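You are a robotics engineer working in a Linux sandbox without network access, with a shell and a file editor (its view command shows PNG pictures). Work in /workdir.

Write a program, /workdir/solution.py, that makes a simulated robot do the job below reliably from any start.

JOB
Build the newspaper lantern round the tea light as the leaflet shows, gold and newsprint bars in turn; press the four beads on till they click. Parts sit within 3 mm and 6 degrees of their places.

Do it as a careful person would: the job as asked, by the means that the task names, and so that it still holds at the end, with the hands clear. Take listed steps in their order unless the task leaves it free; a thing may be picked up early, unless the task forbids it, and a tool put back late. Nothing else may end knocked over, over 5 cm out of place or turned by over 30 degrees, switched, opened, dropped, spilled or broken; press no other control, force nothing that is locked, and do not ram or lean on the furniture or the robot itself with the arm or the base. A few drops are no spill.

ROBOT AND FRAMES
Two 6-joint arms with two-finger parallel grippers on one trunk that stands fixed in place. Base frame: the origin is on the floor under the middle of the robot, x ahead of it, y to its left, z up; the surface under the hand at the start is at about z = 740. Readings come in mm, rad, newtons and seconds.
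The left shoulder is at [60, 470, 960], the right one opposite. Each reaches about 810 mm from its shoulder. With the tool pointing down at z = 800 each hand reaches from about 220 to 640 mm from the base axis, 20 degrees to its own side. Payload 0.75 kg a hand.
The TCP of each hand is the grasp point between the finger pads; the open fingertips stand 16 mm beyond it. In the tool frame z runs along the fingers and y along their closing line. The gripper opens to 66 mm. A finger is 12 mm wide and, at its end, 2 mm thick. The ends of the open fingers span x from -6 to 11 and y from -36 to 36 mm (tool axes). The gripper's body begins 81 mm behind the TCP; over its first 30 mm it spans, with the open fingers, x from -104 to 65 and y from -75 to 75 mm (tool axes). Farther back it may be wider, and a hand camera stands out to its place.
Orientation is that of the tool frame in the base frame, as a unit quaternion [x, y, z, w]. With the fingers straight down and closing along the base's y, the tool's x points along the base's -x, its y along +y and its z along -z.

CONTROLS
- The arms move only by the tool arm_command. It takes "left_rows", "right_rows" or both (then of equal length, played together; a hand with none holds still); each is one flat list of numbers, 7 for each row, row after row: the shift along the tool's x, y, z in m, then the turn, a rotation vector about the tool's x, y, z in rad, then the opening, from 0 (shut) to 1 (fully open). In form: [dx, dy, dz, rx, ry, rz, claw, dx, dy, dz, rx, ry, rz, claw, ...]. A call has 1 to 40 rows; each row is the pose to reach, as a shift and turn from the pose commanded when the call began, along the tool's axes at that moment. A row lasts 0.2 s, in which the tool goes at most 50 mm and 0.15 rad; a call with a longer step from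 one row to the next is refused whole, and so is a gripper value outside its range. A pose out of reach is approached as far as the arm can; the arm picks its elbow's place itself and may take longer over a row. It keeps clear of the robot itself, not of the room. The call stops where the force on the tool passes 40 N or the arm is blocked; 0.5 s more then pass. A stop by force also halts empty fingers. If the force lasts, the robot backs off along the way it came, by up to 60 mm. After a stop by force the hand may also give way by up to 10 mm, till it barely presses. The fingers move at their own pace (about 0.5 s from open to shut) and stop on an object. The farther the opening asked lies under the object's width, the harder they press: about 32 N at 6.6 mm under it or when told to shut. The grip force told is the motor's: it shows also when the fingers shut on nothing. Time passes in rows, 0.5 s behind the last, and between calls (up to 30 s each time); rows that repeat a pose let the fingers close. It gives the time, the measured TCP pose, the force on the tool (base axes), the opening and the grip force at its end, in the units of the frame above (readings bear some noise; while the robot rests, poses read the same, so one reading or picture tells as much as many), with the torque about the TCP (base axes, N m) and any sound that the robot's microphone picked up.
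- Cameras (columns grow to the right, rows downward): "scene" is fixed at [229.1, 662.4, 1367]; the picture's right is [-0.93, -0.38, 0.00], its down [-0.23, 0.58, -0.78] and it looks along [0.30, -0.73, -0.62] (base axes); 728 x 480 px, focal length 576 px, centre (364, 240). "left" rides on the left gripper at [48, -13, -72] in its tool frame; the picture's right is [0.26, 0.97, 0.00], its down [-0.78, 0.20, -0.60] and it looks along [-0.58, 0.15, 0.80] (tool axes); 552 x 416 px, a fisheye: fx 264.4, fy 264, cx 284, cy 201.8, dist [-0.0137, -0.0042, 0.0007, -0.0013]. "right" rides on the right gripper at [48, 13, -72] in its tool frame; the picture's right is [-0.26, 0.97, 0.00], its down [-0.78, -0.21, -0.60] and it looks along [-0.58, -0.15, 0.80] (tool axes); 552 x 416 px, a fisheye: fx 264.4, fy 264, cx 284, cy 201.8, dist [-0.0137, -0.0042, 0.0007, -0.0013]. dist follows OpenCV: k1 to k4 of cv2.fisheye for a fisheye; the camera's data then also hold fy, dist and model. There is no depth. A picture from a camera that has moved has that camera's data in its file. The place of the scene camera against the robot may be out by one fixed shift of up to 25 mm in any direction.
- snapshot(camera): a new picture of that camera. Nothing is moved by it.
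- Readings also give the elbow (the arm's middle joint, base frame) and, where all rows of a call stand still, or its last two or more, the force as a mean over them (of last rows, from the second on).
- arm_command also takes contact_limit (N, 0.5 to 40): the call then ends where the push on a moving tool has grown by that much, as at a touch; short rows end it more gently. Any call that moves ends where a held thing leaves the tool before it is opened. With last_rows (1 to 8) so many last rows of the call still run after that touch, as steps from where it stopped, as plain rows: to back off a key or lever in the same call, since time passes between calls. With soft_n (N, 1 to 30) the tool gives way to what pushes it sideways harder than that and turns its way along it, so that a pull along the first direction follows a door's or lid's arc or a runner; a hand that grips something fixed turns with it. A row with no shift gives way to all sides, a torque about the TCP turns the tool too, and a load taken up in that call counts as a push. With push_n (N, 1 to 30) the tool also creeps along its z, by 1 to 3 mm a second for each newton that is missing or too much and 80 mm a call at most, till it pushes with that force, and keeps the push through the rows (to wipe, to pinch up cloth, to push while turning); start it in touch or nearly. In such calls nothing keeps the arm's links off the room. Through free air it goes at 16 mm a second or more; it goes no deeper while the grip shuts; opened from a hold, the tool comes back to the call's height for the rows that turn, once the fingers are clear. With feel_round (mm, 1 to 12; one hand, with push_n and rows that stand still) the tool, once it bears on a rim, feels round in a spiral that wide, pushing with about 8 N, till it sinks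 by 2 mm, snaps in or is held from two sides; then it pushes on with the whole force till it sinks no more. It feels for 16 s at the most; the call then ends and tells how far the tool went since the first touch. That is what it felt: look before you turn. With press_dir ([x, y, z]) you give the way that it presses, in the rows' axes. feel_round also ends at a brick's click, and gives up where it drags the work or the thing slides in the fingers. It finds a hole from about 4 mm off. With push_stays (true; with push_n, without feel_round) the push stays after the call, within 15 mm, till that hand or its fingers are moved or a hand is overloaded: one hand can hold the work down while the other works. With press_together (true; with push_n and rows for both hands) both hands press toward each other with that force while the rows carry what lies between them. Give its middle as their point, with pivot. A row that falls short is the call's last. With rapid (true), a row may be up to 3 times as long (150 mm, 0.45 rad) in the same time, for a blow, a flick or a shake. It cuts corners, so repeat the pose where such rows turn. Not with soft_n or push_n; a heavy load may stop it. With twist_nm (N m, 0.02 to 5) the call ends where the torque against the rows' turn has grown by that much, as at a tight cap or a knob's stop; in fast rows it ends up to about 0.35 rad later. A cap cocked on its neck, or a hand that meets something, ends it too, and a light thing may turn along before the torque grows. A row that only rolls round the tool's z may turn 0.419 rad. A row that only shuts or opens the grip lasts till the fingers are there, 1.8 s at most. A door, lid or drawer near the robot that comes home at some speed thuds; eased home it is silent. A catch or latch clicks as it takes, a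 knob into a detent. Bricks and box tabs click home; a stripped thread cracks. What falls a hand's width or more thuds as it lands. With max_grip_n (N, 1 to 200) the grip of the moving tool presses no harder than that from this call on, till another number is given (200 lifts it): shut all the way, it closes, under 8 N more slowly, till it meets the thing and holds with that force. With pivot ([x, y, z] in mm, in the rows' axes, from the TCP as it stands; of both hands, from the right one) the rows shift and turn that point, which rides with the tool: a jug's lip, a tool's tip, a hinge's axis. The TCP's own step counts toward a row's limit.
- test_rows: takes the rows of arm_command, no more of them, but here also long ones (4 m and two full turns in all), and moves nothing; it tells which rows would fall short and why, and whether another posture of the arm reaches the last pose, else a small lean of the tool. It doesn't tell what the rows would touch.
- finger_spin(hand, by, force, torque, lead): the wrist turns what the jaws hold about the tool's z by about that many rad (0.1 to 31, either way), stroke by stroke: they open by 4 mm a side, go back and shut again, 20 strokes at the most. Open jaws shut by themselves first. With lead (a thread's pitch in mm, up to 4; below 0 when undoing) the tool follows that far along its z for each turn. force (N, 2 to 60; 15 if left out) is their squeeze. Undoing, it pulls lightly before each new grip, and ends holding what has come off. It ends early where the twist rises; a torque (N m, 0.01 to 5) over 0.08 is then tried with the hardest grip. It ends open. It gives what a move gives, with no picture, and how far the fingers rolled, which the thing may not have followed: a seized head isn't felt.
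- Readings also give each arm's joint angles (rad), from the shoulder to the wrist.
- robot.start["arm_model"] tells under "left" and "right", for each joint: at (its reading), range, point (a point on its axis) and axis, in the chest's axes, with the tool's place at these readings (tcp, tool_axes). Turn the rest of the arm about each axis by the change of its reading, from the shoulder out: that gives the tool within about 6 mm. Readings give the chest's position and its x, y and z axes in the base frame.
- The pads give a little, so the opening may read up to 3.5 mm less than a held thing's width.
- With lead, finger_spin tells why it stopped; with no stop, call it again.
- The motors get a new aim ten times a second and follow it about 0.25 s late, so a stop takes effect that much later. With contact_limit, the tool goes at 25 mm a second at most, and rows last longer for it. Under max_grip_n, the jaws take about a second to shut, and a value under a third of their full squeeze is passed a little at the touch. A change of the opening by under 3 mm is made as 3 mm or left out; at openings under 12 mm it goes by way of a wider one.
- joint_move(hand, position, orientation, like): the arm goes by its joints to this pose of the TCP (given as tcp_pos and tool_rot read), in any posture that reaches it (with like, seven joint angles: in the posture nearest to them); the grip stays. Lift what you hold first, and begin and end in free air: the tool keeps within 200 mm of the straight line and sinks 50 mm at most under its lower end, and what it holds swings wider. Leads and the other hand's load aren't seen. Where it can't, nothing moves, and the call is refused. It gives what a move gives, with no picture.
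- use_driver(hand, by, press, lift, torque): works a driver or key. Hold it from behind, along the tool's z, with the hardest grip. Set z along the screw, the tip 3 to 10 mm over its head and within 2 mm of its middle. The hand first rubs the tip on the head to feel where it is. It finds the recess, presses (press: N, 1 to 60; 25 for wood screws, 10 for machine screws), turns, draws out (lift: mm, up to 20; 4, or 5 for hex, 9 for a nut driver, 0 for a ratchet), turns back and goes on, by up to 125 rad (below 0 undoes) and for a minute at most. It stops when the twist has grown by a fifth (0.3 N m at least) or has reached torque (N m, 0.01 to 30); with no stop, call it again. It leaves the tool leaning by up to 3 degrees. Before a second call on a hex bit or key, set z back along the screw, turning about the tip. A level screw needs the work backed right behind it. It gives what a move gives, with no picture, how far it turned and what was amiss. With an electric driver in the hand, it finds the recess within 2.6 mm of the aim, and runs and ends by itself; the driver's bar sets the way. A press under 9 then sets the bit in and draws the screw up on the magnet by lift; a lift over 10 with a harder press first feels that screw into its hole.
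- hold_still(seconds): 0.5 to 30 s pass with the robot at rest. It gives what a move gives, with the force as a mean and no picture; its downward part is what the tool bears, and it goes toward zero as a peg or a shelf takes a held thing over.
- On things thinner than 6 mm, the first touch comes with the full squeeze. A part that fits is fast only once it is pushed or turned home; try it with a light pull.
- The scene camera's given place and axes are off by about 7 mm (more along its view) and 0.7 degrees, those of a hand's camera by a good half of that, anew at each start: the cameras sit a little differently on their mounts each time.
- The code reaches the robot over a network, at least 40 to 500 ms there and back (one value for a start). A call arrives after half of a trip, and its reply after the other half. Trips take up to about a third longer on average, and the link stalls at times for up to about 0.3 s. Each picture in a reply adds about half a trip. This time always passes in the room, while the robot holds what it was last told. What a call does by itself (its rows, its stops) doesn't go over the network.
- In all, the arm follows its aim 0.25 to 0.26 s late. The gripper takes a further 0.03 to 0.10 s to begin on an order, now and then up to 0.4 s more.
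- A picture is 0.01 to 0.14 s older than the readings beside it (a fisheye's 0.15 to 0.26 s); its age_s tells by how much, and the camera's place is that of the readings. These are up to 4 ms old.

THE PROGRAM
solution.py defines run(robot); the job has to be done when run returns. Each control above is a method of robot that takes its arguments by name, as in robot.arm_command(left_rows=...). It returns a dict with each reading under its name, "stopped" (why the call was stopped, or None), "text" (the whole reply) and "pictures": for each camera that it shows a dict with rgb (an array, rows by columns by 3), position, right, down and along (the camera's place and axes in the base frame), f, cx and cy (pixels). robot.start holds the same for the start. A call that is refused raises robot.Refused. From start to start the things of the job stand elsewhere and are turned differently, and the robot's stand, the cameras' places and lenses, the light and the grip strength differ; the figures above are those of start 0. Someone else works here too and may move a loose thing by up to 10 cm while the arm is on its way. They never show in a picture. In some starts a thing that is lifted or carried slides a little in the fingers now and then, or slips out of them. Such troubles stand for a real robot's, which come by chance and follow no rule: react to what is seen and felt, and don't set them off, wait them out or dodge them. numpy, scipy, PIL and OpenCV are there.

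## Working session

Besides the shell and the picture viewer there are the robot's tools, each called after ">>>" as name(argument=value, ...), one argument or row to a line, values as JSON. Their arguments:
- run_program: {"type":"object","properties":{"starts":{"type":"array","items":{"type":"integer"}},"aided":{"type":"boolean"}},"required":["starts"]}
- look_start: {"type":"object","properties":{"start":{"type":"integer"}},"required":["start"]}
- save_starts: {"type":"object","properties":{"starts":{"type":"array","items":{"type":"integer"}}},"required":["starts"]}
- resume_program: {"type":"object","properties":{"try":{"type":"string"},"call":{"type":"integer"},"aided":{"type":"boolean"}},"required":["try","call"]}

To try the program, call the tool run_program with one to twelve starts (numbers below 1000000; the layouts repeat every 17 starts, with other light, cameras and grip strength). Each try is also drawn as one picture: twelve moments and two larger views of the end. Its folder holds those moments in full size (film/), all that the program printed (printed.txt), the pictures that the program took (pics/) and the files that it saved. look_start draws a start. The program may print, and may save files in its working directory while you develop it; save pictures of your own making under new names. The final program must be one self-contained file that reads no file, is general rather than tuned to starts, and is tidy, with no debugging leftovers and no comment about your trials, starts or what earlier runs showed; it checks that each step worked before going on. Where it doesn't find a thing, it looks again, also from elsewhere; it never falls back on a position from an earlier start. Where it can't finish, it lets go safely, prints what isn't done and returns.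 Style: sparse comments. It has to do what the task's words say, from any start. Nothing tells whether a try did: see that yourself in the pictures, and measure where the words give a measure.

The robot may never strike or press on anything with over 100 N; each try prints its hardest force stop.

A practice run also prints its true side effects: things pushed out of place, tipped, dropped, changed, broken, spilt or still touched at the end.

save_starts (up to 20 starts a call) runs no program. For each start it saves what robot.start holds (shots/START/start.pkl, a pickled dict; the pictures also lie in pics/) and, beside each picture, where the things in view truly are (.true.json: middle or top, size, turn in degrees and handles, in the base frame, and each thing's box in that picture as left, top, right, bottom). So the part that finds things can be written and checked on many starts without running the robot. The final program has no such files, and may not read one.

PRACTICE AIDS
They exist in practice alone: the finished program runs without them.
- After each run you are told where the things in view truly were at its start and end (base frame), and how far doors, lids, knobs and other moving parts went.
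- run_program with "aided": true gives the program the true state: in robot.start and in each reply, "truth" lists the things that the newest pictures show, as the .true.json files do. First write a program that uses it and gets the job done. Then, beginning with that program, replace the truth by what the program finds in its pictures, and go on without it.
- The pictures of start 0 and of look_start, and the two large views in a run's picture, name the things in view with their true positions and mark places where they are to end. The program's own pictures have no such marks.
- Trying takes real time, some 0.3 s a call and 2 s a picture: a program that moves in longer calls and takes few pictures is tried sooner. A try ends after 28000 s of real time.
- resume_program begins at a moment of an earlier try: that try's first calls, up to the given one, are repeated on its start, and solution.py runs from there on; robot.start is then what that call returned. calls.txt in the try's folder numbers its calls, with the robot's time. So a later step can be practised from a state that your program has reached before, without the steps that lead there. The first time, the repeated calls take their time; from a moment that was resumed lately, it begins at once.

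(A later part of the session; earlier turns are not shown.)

```bash
cd /workdir && cat src/k_job.py
```

```text
# ---------------------------------------------------------------- the job

def slot(x, y, z, yaw=0.0):
    return pose(rz(yaw), (x, y, z))


def layer(index):
    z = FOOT_TOP + BAR_HEIGHT * (index + 0.5)
    return [slot(0, s, z) if index % 2 else slot(s, 0, z, np.pi / 2) for s in (SPAN, -SPAN)]


STEPS = ([(LIGHT, [slot(0, 0, FOOT_TOP)])] + [(BARS[i % 2], layer(i)) for i in range(4)]
         + [(CROWN, [slot(0, 0, 78)]), (BEAD, [slot(x, y, 89) for x, y in POSTS])])
LIFTS = (0, 15, 42)
LEANS = np.array([ry(a) @ rx(b) @ DOWN for a in np.arange(-1, 1.05, 0.1) for b in np.arange(-0.9, 0.95, 0.1)])


def offset(part, seat):
    """How far the part's points are from a seat, sideways and upward, at the most."""
    points = part.kind.bulk[:, :3]
    moves = carry(part.place, points) - np.array([carry(seat @ turn, points) for turn in part.kind.turns])
    moves = moves[np.argmin(np.abs(moves).sum((1, 2)))]
    if not part.kind.period:
        moves[:, :2] = moves[:, :2].mean(0)
    return np.linalg.norm(moves[:, :2], axis=1).max(), moves[:, 2].max()


def patience(part):
    """The cost up to which a direct way is better than setting the part down for a new grip."""
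    return 7 + 6 * part.handled


class Builder(Finder):
    def release_terms(self, part, seat):
        hold = part.kind.hold
        return (hold.widths[1], hold.loose), self.bulk(part), np.linspace(2, max(POST_TOP + 10 - seat[2, 3], 20), 4)

    def easiest(self, part, bulk):
        """The easiest way to take a part up, never mind what for: cost, hand, hold, grip."""
        ways = []
        for hand in self.hands:
            for hold in part.kind.holds:
                grips, fees = part.kind.turns[:, None] @ hold.grips, hold.fees
                if hold is ANYHOW:
                    grips, fees = pose(part.place[:3, :3].T) @ grips, fees + 3 * tilt_of(part.place)
                cost, at = self.cheapest(hand, part.place @ grips, fees, (hold.wide,), bulk, LIFTS)
                ways.append((cost, hand, hold, grips[at]))
        return min(ways, key=first)

    def plans(self, part, seats, bulk):
        """For each seat the best way to take a part, for it or just to set it down anew: cost, hand, hold, grip."""
        kind, hold, plans = part.kind, part.kind.hold, [(np.inf,)] * len(seats)
        grips = kind.turns[:, None] @ hold.grips
        for hand in self.hands:
            take = hold.fees + self.rate(hand, part.place @ grips, (hold.wide,), bulk, LIFTS)
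            for k, seat in enumerate(seats):
                tools = (self.foot @ seat @ kind.turns)[:, None] @ hold.grips
                cost, (_, best) = self.cheapest(hand, tools, take.min(0), *self.release_terms(part, seat))
                plans[k] = min(plans[k], (cost, hand, hold, grips[np.argmin(take[:, best]), best]), key=first)
        if max(map(first, plans)) > patience(part):
            cost, *way = self.easiest(part, bulk)
            plans = [min(plan, (cost + patience(part), *way), key=first) for plan in plans]
        return plans

    def outlook(self, part, spots, seat):
        """Roughly what it will cost to bring a part from each of the spots to a seat."""
        kind, costs = part.kind, []
        for hand in self.hands:
            tools = (self.foot @ seat @ kind.turns)[:, None] @ kind.hold.grips
            give = kind.hold.fees + self.rate(hand, tools, *self.release_terms(part, seat)).min(0)
            for k in np.argsort(give)[:6]:
                costs.append(give[k] + strain(hand.gauge.joints(spots[:, None] @ kind.turns @ kind.hold.grips[k])).min(1))
        return np.minimum(np.min(costs, 0), 30)

    def confirm(self, part, hand):
        """Looks whether a loose part still lies where it did, and refines its pose."""
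        kind, view, turn = part.kind, self.look(hand), part.place[:3, :3]
        flat = [3, 3, 0.2, 0.003, 0.003, 0.1 if kind.period else 0.003]
        fit = self.fit(part, [view], flat, (12, 5, 4), pose(turn.T))
        if fit.cover > 0.55 and fit.count > 8:
            part.place = fit.place
            return True
        score, place = lay(kind, [view], spot_of(part.place), (roll_of(part.place),))
        log('  confirm', round(score, 2), twist(place))
        if score > kind.clear:
            part.place = place if kind.period else pose(turn, place[:3, 3])
        return score > kind.clear

    def pick(self, part, cost, hand, hold, grip):
        log('=====', part.kind.name, round(cost, 1), hand.name, part.kind.holds.index(hold), twist(part.place), twist(grip @ shift(*TIP) @ pose(DOWN)))
        kind, hover = part.kind, raised(part.place @ grip, LIFTS[-1])
        hand.opening = GAPE if self.gap(hover[None], GAPE, self.bulk())[0] > 12 else hold.wide
        self.travel(hand, hover)
        if not self.confirm(part, hand) and not part.steady:
            self.lose(part, 'is not where it was')
        hand.opening, part.steady = hold.wide, False
        for _ in range(3):
            hand.settle(part.place @ grip, TIP, (1.5, 0.9, 1.3), 3)
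            self.check(hand)
            self.confirm(part, hand)
            miss = twist(shift(*-TIP) @ inv(hand.tool) @ part.place @ grip @ shift(*TIP))
            if np.all(np.abs(miss[:3]) < (2.5, 1.6, 2.2)):
                break
        hand.grip(0)
        log('  shut', hand.width, miss * [1, 1, 1, 57, 57, 57])
        if not hold.widths[0] < hand.width < hold.widths[1] + (hold is BY_RODS) * 6:
            part.misses += 1
            hand.grip(max(hold.wide, hand.width + 8))
            self.lose(part, 'was not caught')
        grasp = shift(*TIP) @ untwist(miss * [1, 0, 1, 0, 1, 0]) @ shift(*-TIP) @ inv(grip)
        if kind in BARS and hand.width < BY_RODS.widths[1]:
            # The pads have turned it flat against them.
            grasp[:3, :3] = swing(grasp[:3, 1], [0, np.sign(grasp[1, 1]), 0]) @ grasp[:3, :3]
        hand.take(part, hold, grasp)
        hand.line(shift(z=40) @ hand.tool, 15)
        self.check(hand)

    def choose(self, kind, free):
        """A part for one of the free seats, such that the other parts suit the seats still to come, and its plan."""
        seats = free + [seat for other, later in STEPS for seat in later if other is kind and seat[2, 3] > free[0][2, 3]]
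        loose = [part for part in self.parts if part.kind is kind and part.seat is None]
        for squeeze in (0, 1.5, 3) if loose else ():
            plans = [self.plans(part, seats, self.bulk() - (0, 0, 0, squeeze)) for part in loose]
            costs = np.array([[min(plan[0], 100) + 2 * part.misses for plan in row] for part, row in zip(loose, plans)])
            pairs = zip(*linear_sum_assignment(np.where(np.arange(len(seats)) < len(free), costs - 200, 0.9 * costs)))
            cost, i, j = min((costs[i, j], i, j) for i, j in pairs if j < len(free))
            if cost < 100:
                loose[i].goal = seats[j]
                return loose[i], plans[i][j]
        raise Trouble(f'no {kind.name} is to be had')

    def fetch(self, kind, free):
        """Takes up a part for one of the free seats and tells with which hand."""
        part, plan = self.choose(kind, free)
        while awkward(part) and not part.studied:
            self.study(part)
            part, plan = self.choose(kind, free)
        self.pick(part, *plan)
        return part.hand

    def clear_the_back(self):
        """Brings forward a part that the lantern would later keep the hands from."""
        for part in self.parts:
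            x, y = part.place[:2, 3]
            if x > 0 and beyond_foot(x, y) < 100 and not part.handled and not part.misses and part.kind is not LIGHT:
                index = max(k for k, (kind, _) in enumerate(STEPS) if kind is part.kind)
                built = [moved(seat, kind.bulk) for kind, seats in STEPS[:index] for seat in seats]
                if self.easiest(part, np.vstack([self.bulk()] + built))[0] > self.easiest(part, self.bulk())[0] + 1.5:
                    if not part.studied:
                        self.study(part)
                    part.goal = min(STEPS[index][1], key=lambda seat: -y * seat[1, 3])
                    self.pick(part, *self.easiest(part, self.bulk() - (0, 0, 0, 0.5)))
                    self.set_down(part.hand)

    def inspect(self, hand):
        """Shows a held bead to the cameras till one of them finds its hole."""
        bead, watcher, centre = hand.load, self.other(hand), np.array([-110, 0, 150.0])
        ways = sorted((ry(a)[:, 2] for a in (0, -1.65, 1.05)), key=lambda way: way @ bead.grasp[:3, 2])
        turns = np.array([rz(a) @ ry(b) @ DOWN for a in np.arange(24) * TAU / 24 for b in np.arange(-1.5, 1.6, 0.25)])
        tools = np.array([pose(turn, centre - turn @ bead.grasp[:3, 3]) for turn in turns])
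        hole = self.hole_of(bead, self.look(hand)) if bead.grasp[2, 2] > -0.5 else None
        for way in ways:
            if hole is None:
                fees = 12 * (1 - turns @ way @ unit((-0.3, watcher.side, 0.1)))
                self.travel(hand, tools[self.cheapest(hand, tools, fees, (hand.width,), self.bulk(), (0,), 40)[1]])
                facing = sphere(300) @ hand.tool[:3, :3] @ way
                self.vantage([watcher], centre[None], sphere(300)[facing > 0.7], (150, 175, 200), 8 * (1 - facing[facing > 0.7]))
                hole = self.hole_of(bead, self.look(watcher))
        if hole is None:
            hole = self.hole_of(bead, self.look(hand))
        # A hole that shows nowhere is under a pad.
        hole = np.array([0, 1.0, 0]) if hole is None else hole @ hand.tool[:3, :3]
        log('  hole in tool', hole, 'expected', -bead.grasp[:3, 2])
        bead.grasp[:3, :3] = swing(-UP, hole)

    def set_down(self, hand):
        """Lays the held part on a free spot of the board, as nearly upright as the arm can."""
        part, bulk = hand.load, self.bulk()
        kind, loose, lays = part.kind, part.hold.loose, []
        for lean in LEANS:
            place = pose(lean @ part.grasp[:3, :3])
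            tilt = min(tilt_of(place), np.pi - tilt_of(place)) if kind.period else tilt_of(place)
            for drop in (0, 3, 6):
                rest = shift(z=drop - np.min(moved(place, kind.bulk) @ [0, 0, 1, -1])) @ place
                lays.append((6 * tilt + 20 * abs(place[2, 0]) * (kind in BARS) + 0.3 * drop, rest))
        fees, places = (np.array(a) for a in zip(*lays))
        gap = ground_gap(shift(y=170) @ places @ inv(part.grasp), loose, np.inf)
        fees = fees + np.where(gap > 1, 3 * np.maximum(1 - gap / 6, 0) ** 2, np.inf)
        best = np.argsort(fees)[:5]
        spots = np.array([slot(x, y, 0, a) for x in range(-120, 81, 25) for y in range(-225, 226, 25)
                          for a in np.arange(12) * TAU / 12 if beyond_foot(x, y) > 25])
        room = load_gap(spots @ places[best[0]], kind.bulk, bulk)
        spots, room = spots[room > 6], room[room > 6]
        flat = shift(z=kind.under) @ spots @ pose(rz(yaw_of(places[best[0]])))
        extra = (6 * np.maximum(1 - room / 40, 0) ** 2 + self.outlook(part, flat, part.goal)
                 + np.linalg.norm((spots - part.place)[:, :2, 3], axis=1) / 300)
        tools = spots[:, None] @ places[best] @ inv(part.grasp)
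        cost, at = self.cheapest(hand, tools, extra[:, None] + fees[best], (hand.width, loose), bulk, LIFTS)
        log('  set down', round(cost, 1), twist(tools[at] @ part.grasp))
        if cost == np.inf:
            raise Trouble(f'there is no room to set a {kind.name} down')
        self.travel(hand, shift(z=35) @ tools[at])
        self.look(hand)
        hand.settle(tools[at], part.grasp[:3, 3], (4, 4, 2), 2)
        self.check(hand)
        part.handled += 1
        self.release(hand, max(loose, hand.width + 7), 45)
        self.lose(part, 'was set down')

    def release(self, hand, opening, rise):
        hand.let_go()
        hand.grip(opening)
        hand.line(raised(hand.tool, rise), 12)
        self.check(hand)

    def measure(self, hand):
        """Finds the foot and the held part in new pictures of both hands."""
        part, views = hand.load, [self.look(h) for h in self.hands]
        others = self.bodies() + [(BOARD, pose())]
        self.foot = Fit([(view, FOOT, view.blockers + others) for view in views], self.foot,
                        (0.6, 0.6, 0.2, 0.001, 0.001, 0.008), (4, 4), prior=pose()).place
        spread = np.array([3, 0.8, 3, 0.03, 0.12, 0.025]) * np.repeat([1, 0.01 if part.kind is BEAD else 1], 3)
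        for reaches in ((14, 7, 4, 4), (35, 20, 10, 4, 4)):
            fit = self.fit(part, views, spread, reaches, inv(part.grasp) @ shift(*TIP))
            if fit.cover > 0.45:
                part.place = fit.place
                log('  foot', twist(self.foot) * [1, 1, 1, 57, 57, 57], 'part', twist(part.place) * [1, 1, 1, 57, 57, 57])
                return
        part.misses += 1
        raise Trouble(f'a {part.kind.name} is not as it should be in the fingers')

    def thread(self, hand, seat):
        """Brings the held part over its seat and lowers it until the posts, or the ring, have taken it."""
        part, watcher = hand.load, self.other(hand)
        kind = part.kind
        touch, above = (z + kind.under - seat[2, 3] for z in (kind.mouth, POST_TOP + 14))

        def goal(rise):
            return shift(z=rise) @ self.foot @ seat @ inv(part.grasp)

        self.travel(hand, goal(above))
        sight = unit(carry(goal(touch) @ hand.mount, (0, 0, 0)) - part.place[:3, 3])
        self.vantage([watcher], carry(shift(z=touch) @ seat, kind.bulk[::3, :3]), AROUND, (170, 200, 240),
                     3 * (AROUND @ sight) ** 2, [hand.gauge.exact_joints(goal(r)) for r in (touch, 0, above + 15)])
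        if above > touch + 20:
            hand.line(goal(touch + 14), 12)
            self.check(hand)
        self.measure(hand)
        for _ in range(3):
            for _ in range(4):
                hand.settle(goal(touch + 4), part.grasp[:3, 3], (0.6, 0.6, 1.5))
                self.check(hand)
                self.measure(hand)
                log('  offset', offset(part, self.foot @ seat))
                if offset(part, self.foot @ seat)[0] < 1.2:
                    break
            hand.line(goal(max(touch - 10, 0.5 if kind is BEAD else -1)), 2.5)
            self.check(hand)
            self.measure(hand)
            aside, up = offset(part, self.foot @ seat)
            log('  entered', aside, up, touch)
            if aside < 2.5 and up < touch - 2:
                return up
            hand.line(shift(z=14) @ hand.tool, 5)
            self.check(hand)
        part.misses += 1
        raise Trouble(f'a {kind.name} does not go into its place')

    def put(self, hand, seat, up):
        """Lowers a part that is so far up its posts and lets it go."""
        part = hand.load
        if up > 3:
            hand.line(shift(z=0.5 - up) @ hand.tool, 6)
            self.check(hand)
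        part.seat, part.giver, part.clicked = seat, hand, hand.clicked
        self.release(hand, part.kind.hold.loose, POST_TOP + 14 + part.kind.under - seat[2, 3])

    def secure(self, part):
        """Looks whether a part that was let go sits in its seat, and pushes it home if need be."""
        hand, seat = part.giver, self.foot @ part.seat
        for closer in (False, True):
            views = self.close_views(seat) if closer else [self.look(h) for h in self.hands]
            fit = self.fit(part, views, (1.5, 1.5, 4, 0.03, 0.06, 0.03), (10, 4, 4))
            if fit.cover > 0.35 and fit.count > 8:
                part.place = fit.place
                break
        aside, up = offset(part, seat)
        log('  placed', aside, up)
        if fit.cover < 0.25 or aside > 4:
            self.lose(part, 'did not stay in its place')
        if up > (5 if part.kind is BEAD else 2.5):
            tool = part.place @ inv(part.grasp)
            self.travel(hand, shift(z=POST_TOP + 25 - seat[2, 3]) @ tool)
            hand.settle(tool, TIP, (1.5, 1.2, 2), 2)
            self.check(hand)
            hand.grip(0)
            hand.take(part, part.hold, part.grasp)
            self.put(hand, part.seat, up)
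        else:
            if part.kind is BEAD and not part.clicked:
                self.press(part)
            part.done = part.clicked or part.kind is not BEAD
        if not part.done:
            part.misses += 1
            raise Trouble(f'a {part.kind.name} is not home')

    def press(self, bead):
        """Presses a bead home with the fingertips, nearly shut and set along the way that the arm yields."""
        centre, point, plans = carry(self.foot @ bead.seat, 2 * UP), TIP + 6.5 * UP, []
        for hand in self.hands:
            out = centre - carry(inv(hand.gauge.site), (60, hand.side * 470, 0))
            leans = np.arange(-0.6, 0.61, 0.05)
            tools = np.array([[pose(rz(np.arctan2(out[1], out[0]) + a) @ rx(lean) @ DOWN, centre) @ shift(*-point)
                               for lean in leans] for a in (-np.pi / 2, np.pi / 2)])
            cost, at = self.cheapest(hand, tools, 6 * leans ** 2, (12,), self.bulk(bead), (-3, 15))
            plans.append((cost, hand, tools[at]))
        _, hand, tool = min(plans, key=first)
        hand.opening = GAPE
        self.travel(hand, shift(z=30) @ tool)
        self.look(hand)
        hand.opening, hand.clicked = 12, False
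        hand.line(shift(z=8) @ tool @ shift(z=-4), 8)
        hand.settle(tool @ shift(z=-4), point, (1, 0.8, 1.2), 3)
        self.check(hand)
        hand.line(tool, 1.5)
        start, per_newton = hand.aim, -hand.slopes(point)[2] / 1000 / STIFFNESS
        for forces in ((5, 10), (14,), (18,), (22,)):
            if hand.clicked or not hand.send([start + force * per_newton for force in forces]):
                break
            log('  press', forces, hand.clicked, carry(hand.tool, point) - centre, hand.reply[hand.name + '_wrist_force'])
        bead.clicked = hand.clicked
        hand.opening = BEAD.hold.loose
        hand.send([start, start])
        hand.line(shift(z=30) @ tool, 15)
        self.check(hand)

    def advance(self, kind, seats):
        """Does the next thing toward having parts of a kind in all these seats."""
        hand = next((hand for hand in self.hands if hand.load), None)
        seated = [part for part in self.parts if part.seat is not None and not part.hand]
        free = [seat for seat in seats if not any(part.seat is seat for part in seated)]
        waiting = [part for part in seated if not part.done and (part.misses < 3 or not free)]
        if waiting and not hand:
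            return self.secure(min(waiting, key=lambda part: part.misses))
        hand = hand or self.fetch(kind, free)
        part, part.seat = hand.load, None
        if kind is BEAD:
            self.inspect(hand)
        tools = self.foot @ part.goal @ kind.turns @ inv(part.grasp)
        cost, turn = self.cheapest(hand, tools, 0.0, *self.release_terms(part, part.goal))
        log('  release cost', round(cost, 1))
        if part.kind is not kind or hand.width > kind.hold.widths[1] or cost > patience(part) + 3 or part.misses > 1 + 2 * part.handled:
            return self.set_down(hand)
        hand.clicked = False
        self.put(hand, part.goal, self.thread(hand, part.goal @ kind.turns[turn]))

    def draw_back(self):
        """Lifts the hands, and what they hold, clear of the work."""
        for hand in self.hands:
            lowest = hand.load.bulk[:, 2].min() if hand.load else carry(hand.tool, TIP)[2]
            rise = (POST_TOP + 15 if beyond_foot(*hand.tool[:2, 3]) < 10 else 35) - lowest
            if rise > 8:
                hand.line(shift(z=rise + 5) @ hand.tool, 10)
                self.check(hand)

    def done(self, seat):
        return any(part.seat is seat and part.done for part in self.parts)

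    def build(self):
        for kind, seats in STEPS:
            troubles = []
            while not all(self.done(seat) for seat in seats):
                try:
                    self.draw_back()
                    if self.lost and len(self.free_hands()) == 2:
                        self.survey(30 * rz(2.4 * len(troubles))[:, 0] * bool(len(troubles) > 1))
                    if kind is LIGHT and len(self.free_hands()) == 2:
                        self.clear_the_back()
                    self.advance(kind, seats)
                except Trouble as trouble:
                    log('TROUBLE', trouble)
                    troubles.append(trouble)
                    if len(troubles) > 6 + 4 * len(seats):
                        raise

    def leave(self):
        """Sets down what is still held and takes the hands away."""
        steps = [self.draw_back] + [partial(self.set_down, hand) for hand in self.hands if hand.load]
        for step in steps + [partial(self.park, hand) for hand in self.hands]:
            with suppress(Trouble, self.robot.Refused):
                step()


def run(robot):
    builder = Builder(robot)
    try:
        for hand in builder.hands:
            builder.calibrate(hand)
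            builder.locate(hand)
        builder.build()
    except (Trouble, robot.Refused) as trouble:
        missing = [kind.name for kind, seats in STEPS for seat in seats if not builder.done(seat)]
        print(f'Stopped because {trouble}. Not in place: {", ".join(missing)}.')
    builder.leave()
```

```bash
cd /workdir && cat src/a_base.py src/b_solids.py src/c_models.py src/d_view.py
```

```text
"""Builds the newspaper lantern: tea light, four layers of bars, crown, four beads.

The hand cameras do all the seeing: outlines of solid models are fitted to their pictures, which
tells where the parts are and how far each arm truly is from its readings. Units are mm and rad.
"""
import re
from contextlib import suppress
from functools import partial
from operator import itemgetter

import cv2
import numpy as np
from scipy.ndimage import gaussian_filter1d
from scipy.optimize import linear_sum_assignment
from scipy.spatial import ConvexHull, cKDTree
from scipy.spatial.distance import cdist
from scipy.spatial.transform import Rotation

TAU = 2 * np.pi
UP = np.array([0.0, 0.0, 1.0])
first = itemgetter(0)
log = print  # DEV


# ---------------------------------------------------------------- rigid motions

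def rot(vector):
    return Rotation.from_rotvec(vector).as_matrix()


def rotvec(matrix):
    return Rotation.from_matrix(matrix[:3, :3]).as_rotvec()


def rx(a):
    c, s = np.cos(a), np.sin(a)
    return np.array([[1, 0, 0], [0, c, -s], [0, s, c]])


def ry(a):
    c, s = np.cos(a), np.sin(a)
    return np.array([[c, 0, s], [0, 1, 0], [-s, 0, c]])


def rz(a):
    c, s = np.cos(a), np.sin(a)
    return np.array([[c, -s, 0], [s, c, 0], [0, 0, 1]])


def pose(turn=None, place=(0, 0, 0)):
    m = np.eye(4)
    if turn is not None:
        m[:3, :3] = turn
    m[:3, 3] = place
    return m


def shift(x=0.0, y=0.0, z=0.0):
    return pose(None, (x, y, z))


def inv(m):
    return pose(m[:3, :3].T, -m[:3, :3].T @ m[:3, 3])


def carry(m, points):
    return np.asarray(points, float) @ m[:3, :3].T + m[:3, 3]


def twist(m):
    return np.r_[m[:3, 3], rotvec(m)]


def untwist(t):
    return pose(rot(t[3:]), t[:3])


def unit(v):
    v = np.asarray(v, float)
    return v / np.maximum(np.linalg.norm(v, axis=-1, keepdims=True), 1e-12)


def swing(a, b):
    """The least turn that takes direction a to direction b."""
    axis = np.cross(a, b)
    if np.linalg.norm(axis) < 1e-9:
        axis = np.cross(a, np.roll(a, 1) + [0.3, 0, 0])
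    return rot(unit(axis) * np.arccos(np.clip(np.dot(unit(a), unit(b)), -1, 1)))


def yaw_of(m):
    return np.arctan2(m[1, 0], m[0, 0])


def roll_of(m):
    return np.arctan2(m[2, 1], m[2, 2])


def tilt_of(m):
    return np.arccos(np.clip(m[2, 2], -1, 1))


def wrap(angle, period=TAU):
    return (angle + period / 2) % period - period / 2


# ---------------------------------------------------------------- solids

class Cylinder:
    def __init__(self, start, end, radius, stuff, rims=True):
        start, end = np.array(start, float), np.array(end, float)
        self.centre, self.axis = (start + end) / 2, unit(end - start)
        self.half, self.radius = np.linalg.norm(end - start) / 2, radius
        self.stuff, self.rims = stuff, rims
        self.bound = np.hypot(self.half, radius)

    def hit(self, origin, rays):
        o = origin - self.centre
        oz, dz = o @ self.axis, rays @ self.axis
        dz = np.where(np.abs(dz) < 1e-9, 1e-9, dz)
        a = np.maximum(1 - dz * dz, 1e-12)
        b = rays @ o - oz * dz
        disc = b * b - a * (o @ o - oz * oz - self.radius ** 2)
        root = np.sqrt(np.maximum(disc, 0))
        t0, t1 = (-self.half - oz) / dz, (self.half - oz) / dz
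        near = np.maximum((-b - root) / a, np.minimum(t0, t1))
        far = np.minimum((-b + root) / a, np.maximum(t0, t1))
        return np.where((disc > 0) & (near < far) & (near > 0), near, np.inf)

    def outline(self, eye, step):
        o = eye - self.centre
        height = o @ self.axis
        flat = o - height * self.axis
        away = np.linalg.norm(flat)
        e1 = unit(flat) if away > 1e-6 else swing(UP, self.axis)[:, 0]
        e2 = np.cross(self.axis, e1)
        cos = min(self.radius / max(away, 1e-6), 1.0)
        points, tangents = [np.zeros((0, 3))], [np.zeros((0, 3))]
        if cos < 1:
            count = max(1, int(2 * self.half * away / (o @ o) / step))
            along = ((np.arange(count) + 0.5) / count * 2 - 1)[:, None] * self.half * self.axis
            for sign in (-1, 1):
                points.append(along + self.radius * (cos * e1 + sign * np.sqrt(1 - cos * cos) * e2))
                tangents.append(np.tile(self.axis, (count, 1)))
        if self.rims:
            count = max(8, int(TAU * self.radius / np.linalg.norm(o) / step))
            angles = (np.arange(count)[:, None] + 0.5) * TAU / count
            for sign in (-1, 1):
                a = angles[(np.cos(angles[:, 0]) > cos) != (sign * height > self.half)]
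                points.append(self.radius * (np.cos(a) * e1 + np.sin(a) * e2) + sign * self.half * self.axis)
                tangents.append(np.cos(a) * e2 - np.sin(a) * e1)
        return np.vstack(points) + self.centre, np.vstack(tangents)


class Ball:
    def __init__(self, centre, radius, stuff):
        self.centre, self.bound, self.stuff = np.array(centre, float), radius, stuff

    def hit(self, origin, rays):
        o = origin - self.centre
        b = rays @ o
        disc = b * b - o @ o + self.bound ** 2
        near = -b - np.sqrt(np.maximum(disc, 0))
        return np.where((disc > 0) & (near > 0), near, np.inf)

    def outline(self, eye, step):
        e1, e2, toward = swing(UP, eye - self.centre).T
        sin = min(self.bound / np.linalg.norm(eye - self.centre), 0.99)
        count = max(12, int(TAU * sin / step))
        a = np.arange(count)[:, None] * TAU / count
        rim = np.sqrt(1 - sin * sin) * (np.cos(a) * e1 + np.sin(a) * e2) + sin * toward
        return self.centre + self.bound * rim, np.cos(a) * e2 - np.sin(a) * e1


class Spot:
    """The dark mouth of a hole."""

    def __init__(self, centre, normal, radius):
        self.centre, self.axes, self.bound, self.stuff = np.array(centre, float), swing(UP, normal), radius, HOLE

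    def hit(self, origin, rays):
        o, normal = origin - self.centre, self.axes[:, 2]
        depth = -(o @ normal) / np.minimum(rays @ normal, -1e-9)
        return np.where((depth > 0) & (np.linalg.norm(o + depth[:, None] * rays, axis=1) < self.bound), depth - 0.1, np.inf)

    def outline(self, eye, step):
        e1, e2, normal = self.axes.T
        a = np.arange(10 if unit(eye - self.centre) @ normal > 0.4 else 0)[:, None] * TAU / 10
        return self.centre + self.bound * (np.cos(a) * e1 + np.sin(a) * e2), np.cos(a) * e2 - np.sin(a) * e1


class Hull:
    def __init__(self, corners, stuff):
        corners = np.array(corners, float)
        hull = ConvexHull(corners)
        self.corners, self.centre, self.stuff, self.planes = corners, corners.mean(0), stuff, hull.equations
        self.bound = np.linalg.norm(corners - self.centre, axis=1).max()
        self.edges = [(i, j, corners[np.delete(face, k)])
                      for i, face in enumerate(hull.simplices)
                      for k, j in enumerate(hull.neighbors[i]) if i < j]

    def hit(self, origin, rays):
        slope = rays @ self.planes[:, :3].T
        slope = np.where(np.abs(slope) < 1e-9, 1e-9, slope)
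        t = -(self.planes[:, :3] @ origin + self.planes[:, 3]) / slope
        near, far = np.where(slope < 0, t, -np.inf).max(1), np.where(slope > 0, t, np.inf).min(1)
        return np.where((near < far) & (near > 0), near, np.inf)

    def outline(self, eye, step):
        front = self.planes[:, :3] @ eye + self.planes[:, 3] > 0
        points, tangents = [np.zeros((0, 3))], [np.zeros((0, 3))]
        for i, j, (a, b) in self.edges:
            if front[i] != front[j]:
                share = np.linspace(0, 1, 33)
                rays = unit(a + share[:, None] * (b - a) - eye)
                swept = np.r_[0, np.cumsum(np.linalg.norm(np.diff(rays, axis=0), axis=1))]
                count = int(swept[-1] / step)
                share = np.interp((np.arange(count) + 0.5) / max(count, 1) * swept[-1], swept, share)
                points.append(a + share[:, None] * (b - a))
                tangents.append(np.tile(unit(b - a), (count, 1)))
        return np.vstack(points), np.vstack(tangents)


def box(xs, ys, zs, stuff):
    return Hull([(x, y, z) for x in xs for y in ys for z in zs], stuff)


def hoop(radius, thickness, z, stuff, count=20):
    a = np.arange(count + 1) * TAU / count
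    p = np.c_[radius * np.cos(a), radius * np.sin(a), np.full(count + 1, z)]
    return [Cylinder(p[i], p[i + 1], thickness / 2, stuff, rims=False) for i in range(count)]


def cast(bodies, origin, rays):
    """Depth, stuff and body index of what each ray meets first. A body is (solids, pose)."""
    depth = np.full(len(rays), np.inf)
    stuff, which = np.full(len(rays), UNKNOWN), np.full(len(rays), -1)
    for index, (solids, place) in enumerate(bodies):
        o, d = carry(inv(place), origin), rays @ place[:3, :3]
        for solid in solids:
            to = solid.centre - o
            near = np.flatnonzero(to @ to - np.maximum(d @ to, 0) ** 2 < solid.bound ** 2)
            if len(near):
                t = solid.hit(o, d[near])
                closer = t < depth[near]
                near = near[closer]
                depth[near], stuff[near], which[near] = t[closer], solid.stuff, index
    return depth, stuff, which


# ---------------------------------------------------------------- the things

BLUE, TABLE, BROWN, DOWEL, GOLD, NEWS, RED, GREEN, WHITE, BLACK, HOLE, UNKNOWN = range(12)
# Looks of each stuff against the blue board: log(R/G), log(B/G), log(G).
LOOKS = np.array([(0, 0, 0), (0.36, -0.44, 0.27), (0.59, -0.5, -0.37), (0.4, -0.48, -0.04),
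                  (0.41, -0.52, -0.15), (0.25, -0.23, 0.06), (0.8, -0.04, -0.7), (-0.58, -0.68, -0.2),
                  (0.23, -0.22, 0.37), (0.28, -0.24, -1.12), (0.38, -0.45, -1.3), (0.33, -0.38, 0.2)])

BOARD_THICK = 12.0
FOOT_HALF, FOOT_TOP = 60.0, 18.0
SPAN, POST_RADIUS, POST_TOP = 42.0, 2.5, 91.0
EYE_RADIUS, BAR_HEIGHT, BAR_WIDTH = 10.0, 14.0, 7.0
POSTS = np.array([(x, y) for x in (-SPAN, SPAN) for y in (-SPAN, SPAN)])

# The site frame lies on the board's top under the middle of the foot, x along the board's short side.
TABLE_TOP = [box((-400, 500), (-700, 700), (-40, -BOARD_THICK), TABLE)]
BOARD = [box((-160, 120), (-280, 280), (-0.5, 0), BLUE)]
FOOT = ([box((-FOOT_HALF, FOOT_HALF), (-FOOT_HALF, FOOT_HALF), (0, FOOT_TOP), BROWN)]
        + [Cylinder((x, y, FOOT_TOP), (x, y, POST_TOP - POST_RADIUS), POST_RADIUS, DOWEL, rims=False) for x, y in POSTS]
        + [Ball((x, y, POST_TOP - POST_RADIUS), POST_RADIUS, DOWEL) for x, y in POSTS]
        + hoop(23, 4.5, FOOT_TOP + 2, GOLD))
PEGS = [Cylinder((*p, 0), (*p, 10), 3.3, DOWEL) for a in (-64, 64) for b in (-35, 35) for p in ((a, b), (b, a))]


def finger(side, sections):
    return Hull([(x, side * y, z) for z, xs, ys in sections for x in xs for y in ys], BLACK)


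FINGER_END = [(16, (-0.4, 9.4), (0, 0.8)), (-30, (-16.4, 19.1), (4.3, 20.1))]
FINGER_ROOT = [(-30.5, (-17, 18), (4.4, 20)), (-46, (-22, 30), (5, 24)), (-56, (-24, 32), (5, 24)), (-80, (-20, 22), (5, 24))]
FINGERS = {side: [finger(side, FINGER_END), finger(side, FINGER_ROOT)] for side in (-1, 1)}


def finger_bodies(tool, width):
    return [(FINGERS[side], tool @ shift(y=side * width / 2)) for side in (-1, 1)]


# ---------------------------------------------------------------- pictures

def blur(image, sigma):
    return cv2.GaussianBlur(np.float32(image), (0, 0), sigma)


class View:
    """A fisheye picture with the camera's pose in the site frame."""

    def __init__(self, picture, camera):
        self.camera = camera
        self.focal = np.array([picture['f'], picture.get('fy', picture['f'])], float)
        self.centre = np.array([picture['cx'], picture['cy']], float)
        self.dist = np.array(picture['dist'], float)
        self.rgb = np.asarray(picture['rgb'], np.float32)
        logs = np.log(blur(self.rgb, 0.6) + 4)
        self.looks = np.dstack([logs[..., 0] - logs[..., 1], logs[..., 2] - logs[..., 1], logs[..., 1]])
        lit = self.looks[::3, ::3][self.looks[::3, ::3, 2] > 4.2]
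        blueness = lit[:, 1] - lit[:, 0]
        self.blue = np.median(lit[blueness > np.percentile(blueness, 97) - 0.12], 0)
        red, blue, level = (self.blue + LOOKS).T
        self.colours = np.exp(level[:, None] + np.c_[red, 0 * red, blue])
        self.level, self.maps = self.looks[..., 2] - self.blue[2], {}
        gripper = np.uint8((self.level < -0.55) & (self.likeness(BLACK, 0.15) > 0.3))
        self.free = 1 - np.float32(cv2.dilate(cv2.morphologyEx(gripper, cv2.MORPH_OPEN, np.ones((15, 15))), np.ones((11, 11))))

    def likeness(self, stuff, tolerance):
        return np.exp(-0.5 * np.sum((self.looks[..., :2] - self.blue[:2] - LOOKS[stuff, :2]) ** 2, -1) / tolerance ** 2)

    def evidence(self, kind):
        """How much each pixel looks like a kind of part. Gold differs from the table's wood by its fine grain."""
        if kind not in self.maps:
            stuffs = {solid.stuff for solid in kind.shape}
            found = [self.likeness(stuff, tolerance) for stuff, tolerance in
                     ((NEWS, 0.1), (WHITE, 0.1), (GREEN, 0.3), (RED, 0.25)) if stuff in stuffs]
            if kind.shape[0].stuff == GOLD:
                golden = cv2.erode(self.likeness(GOLD, 0.16), np.ones((3, 3))) ** 3 + 1e-4
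                mean = blur(self.level * golden, 2.5) / blur(golden, 2.5)
                grain = blur(np.abs(self.level - mean) * golden, 1.5) / blur(golden, 1.5)
                found.append(self.likeness(GOLD, 0.16) * np.clip((grain - 0.015) / 0.04, 0, 1))
            lit = 1 if kind in (BEAD, CROWN) else np.clip((blur(self.level, 1) + 0.95) / 0.4, 0, 1)
            self.maps[kind] = blur(np.max(found, 0) * lit, 1.2)
        return self.maps[kind]

    def pixels(self, rays):
        d = rays @ self.camera[:3, :3]
        r = np.maximum(np.hypot(d[..., 0], d[..., 1]), 1e-9)
        angle = np.arctan2(r, d[..., 2])
        bent = angle * np.polyval(np.r_[self.dist[::-1], 1], np.minimum(angle, 1.4) ** 2)
        return self.centre + self.focal * d[..., :2] * (bent / r)[..., None]

    def project(self, points):
        return self.pixels(np.asarray(points, float) - self.camera[:3, 3])

    def shows(self, pixels, margin=2):
        size = np.array(self.rgb.shape[1::-1])
        return (np.all((pixels > margin) & (pixels < size - 1 - margin), -1)
                & (np.linalg.norm(pixels - self.centre, axis=-1) < 0.98 * self.focal[0] - margin))

    @staticmethod
    def sample(image, pixels):
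        grid = np.ascontiguousarray(pixels, np.float32)
        return cv2.remap(np.float32(image), grid, None, cv2.INTER_LINEAR, borderMode=cv2.BORDER_REPLICATE)


class Edges:
    """The outline points of a body that a view should show, and how well each offset across them fits."""

    CHROMA = np.array([1.0, 1.0, 0.35])
    STEP = 0.5

    def __init__(self, view, solids, place, others, reach, spacing=4.0):
        eye, focal = view.camera[:3, 3], view.focal[0]
        local = carry(inv(place), eye)
        points, outs, inner = [], [], []
        for solid in solids:
            p, tangent = solid.outline(local, spacing / focal)
            out = unit(np.cross(p - local, tangent))
            points.append(p)
            outs.append(out * np.sign(np.sum(out * (p - solid.centre), 1))[:, None])
            inner.append(np.full(len(p), solid.stuff))
        points, outs, inner = carry(place, np.vstack(points)), np.vstack(outs) @ place[:3, :3].T, np.hstack(inner)
        keep = view.shows(view.project(points), 4)
        points, outs, inner = points[keep], outs[keep], inner[keep]
        far, rays = np.linalg.norm(points - eye, axis=1), unit(points - eye)
        sides = np.cross(rays, outs)
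        probes = [(1, 0), (3, 0), (-1.5, 0), (1.5, 2.5), (1.5, -2.5)]
        probes = unit(np.vstack([rays + (a * outs + b * sides) / focal for a, b in probes]))
        depth, stuff, which = (a.reshape(5, -1) for a in cast([(solids, place)] + others, eye, probes))
        outer = stuff[0]
        contrast = (LOOKS[outer] - LOOKS[inner]) * self.CHROMA
        beyond = np.where(inner == HOLE, which == 0, (depth > far - 1) | (stuff == TABLE))
        keep = (np.all(beyond[[0, 1, 3, 4]], 0) & (stuff[1] == outer)
                & (which[2] == 0) & (stuff[2] == inner) & (np.linalg.norm(contrast, axis=1) > 0.13))
        self.points, self.outs, self.inner, self.outer = points[keep], outs[keep], inner[keep], outer[keep]
        self.scale, contrast = focal / far[keep], contrast[keep]
        self.offsets = np.arange(-reach - 4, reach + 4.1, self.STEP)
        self.score = np.zeros((keep.sum(), len(self.offsets)))
        if not keep.any():
            return
        lines = rays[keep, None] + outs[keep, None] * self.offsets[:, None] / focal
        grids = [view.pixels(lines + k * sides[keep, None] / focal) for k in (-1.3, 0, 1.3)]
        looks = sum(view.sample(view.looks, grid) for grid in grids) / 3 * self.CHROMA
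        size = np.linalg.norm(contrast, axis=1)[:, None]
        slope = gaussian_filter1d(np.einsum('nsc,nc->ns', looks, contrast), 2, 1, order=1) / size ** 2
        self.score = np.clip(slope * 7.5, 0, 1.3) * view.shows(grids[1])
        # For the exact place, a mix of the channels that is blind to the shading of the inner stuff.
        inside, outside = view.colours[self.inner], view.colours[self.outer]
        blind = outside - unit(inside) * np.sum(outside * unit(inside), 1)[:, None]
        distinct = np.linalg.norm(blind, axis=1) > 0.07 * np.linalg.norm(outside, axis=1)
        mix = np.where((distinct & (self.inner < BLACK))[:, None], blind, outside - inside)
        profile = np.einsum('nsc,nc->ns', sum(view.sample(view.rgb, grid) for grid in grids), mix)
        self.sharp = np.maximum(gaussian_filter1d(profile, 2, 1, order=1), 0)
        self.trust = np.minimum(size[:, 0] / 0.45, 1) ** 2

    def peaks(self, expected, width):
        """The best edge near each expected offset, and its strength."""
        rows = np.arange(len(self.score))
        top = np.zeros_like(self.score)
        top[:, 1:-1] = self.score[:, 1:-1] * ((self.score[:, 1:-1] >= self.score[:, :-2])
                                              & (self.score[:, 1:-1] >= self.score[:, 2:]))
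        k = np.argmax(np.minimum(top, 0.8) * np.exp(-0.5 * ((self.offsets - expected[:, None]) / (2 * width)) ** 2), 1)
        strength = np.minimum(top[rows, k], 0.8) / 0.8
        near = np.exp(-0.5 * ((np.arange(len(self.offsets)) - k[:, None]) / 4.0) ** 2)
        k = np.clip(np.argmax(self.sharp * near * (self.score > 0.1), 1), 1, len(self.offsets) - 2)
        a, b, c = (self.sharp[rows, k + i] for i in (-1, 0, 1))
        fine = np.clip((a - c) / np.minimum(2 * (a - 2 * b + c), -1e-6), -1, 1)
        return self.offsets[k] + self.STEP * fine, strength


class Fit:
    """A body's pose fitted to views. Its spread holds for shifts and turns of a frame (hinge) fixed in the body."""

    def __init__(self, sights, guess, spread, reaches=(10, 4), prior=None, hinge=np.eye(4)):
        prior = guess if prior is None else prior
        self.spread = np.diag(np.square(spread)) if np.ndim(spread) == 1 else spread
        stiffness = np.linalg.inv(self.spread)
        self.place, self.cover, self.count = guess, 0.0, 0
        for reach in reaches:
            self.edges = [Edges(view, solids, self.place, others, reach) for view, solids, others in sights]
            edges = [e for e in self.edges if len(e.points)]
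            if not edges:
                self.cover, self.count = 0.0, 0
                return
            back = inv(self.place @ hinge)
            points = carry(back, np.vstack([e.points for e in edges]))
            outs = np.vstack([e.outs for e in edges]) @ back[:3, :3].T
            slopes = np.c_[outs, np.cross(points, outs)] * np.hstack([e.scale for e in edges])[:, None]
            trust = np.hstack([e.trust for e in edges])
            cuts = np.cumsum([len(e.points) for e in edges])[:-1]
            pull, move = twist(back @ prior @ hinge), np.zeros(6)
            for width in np.geomspace(reach * 0.6, max(0.7, reach / 8), 7):
                expected = slopes @ move
                found, strength = np.hstack([e.peaks(x, width) for e, x in zip(edges, np.split(expected, cuts))])
                weight = trust * strength ** 2 / (1 + ((found - expected) / width) ** 2) ** 2 / (1 + width ** 2)
                normal = slopes.T @ (slopes * weight[:, None]) + stiffness
                move = np.linalg.solve(normal, slopes.T @ (weight * found) + stiffness @ pull)
            self.place = self.place @ hinge @ untwist(move) @ inv(hinge)
            self.misses = found - slopes @ move
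            self.good = (np.abs(self.misses) < 1.5) & (strength > 0.4)
            self.count, self.spread = int(self.good.sum()), np.linalg.inv(normal)
            self.cover = float(trust @ self.good / trust.sum())
```

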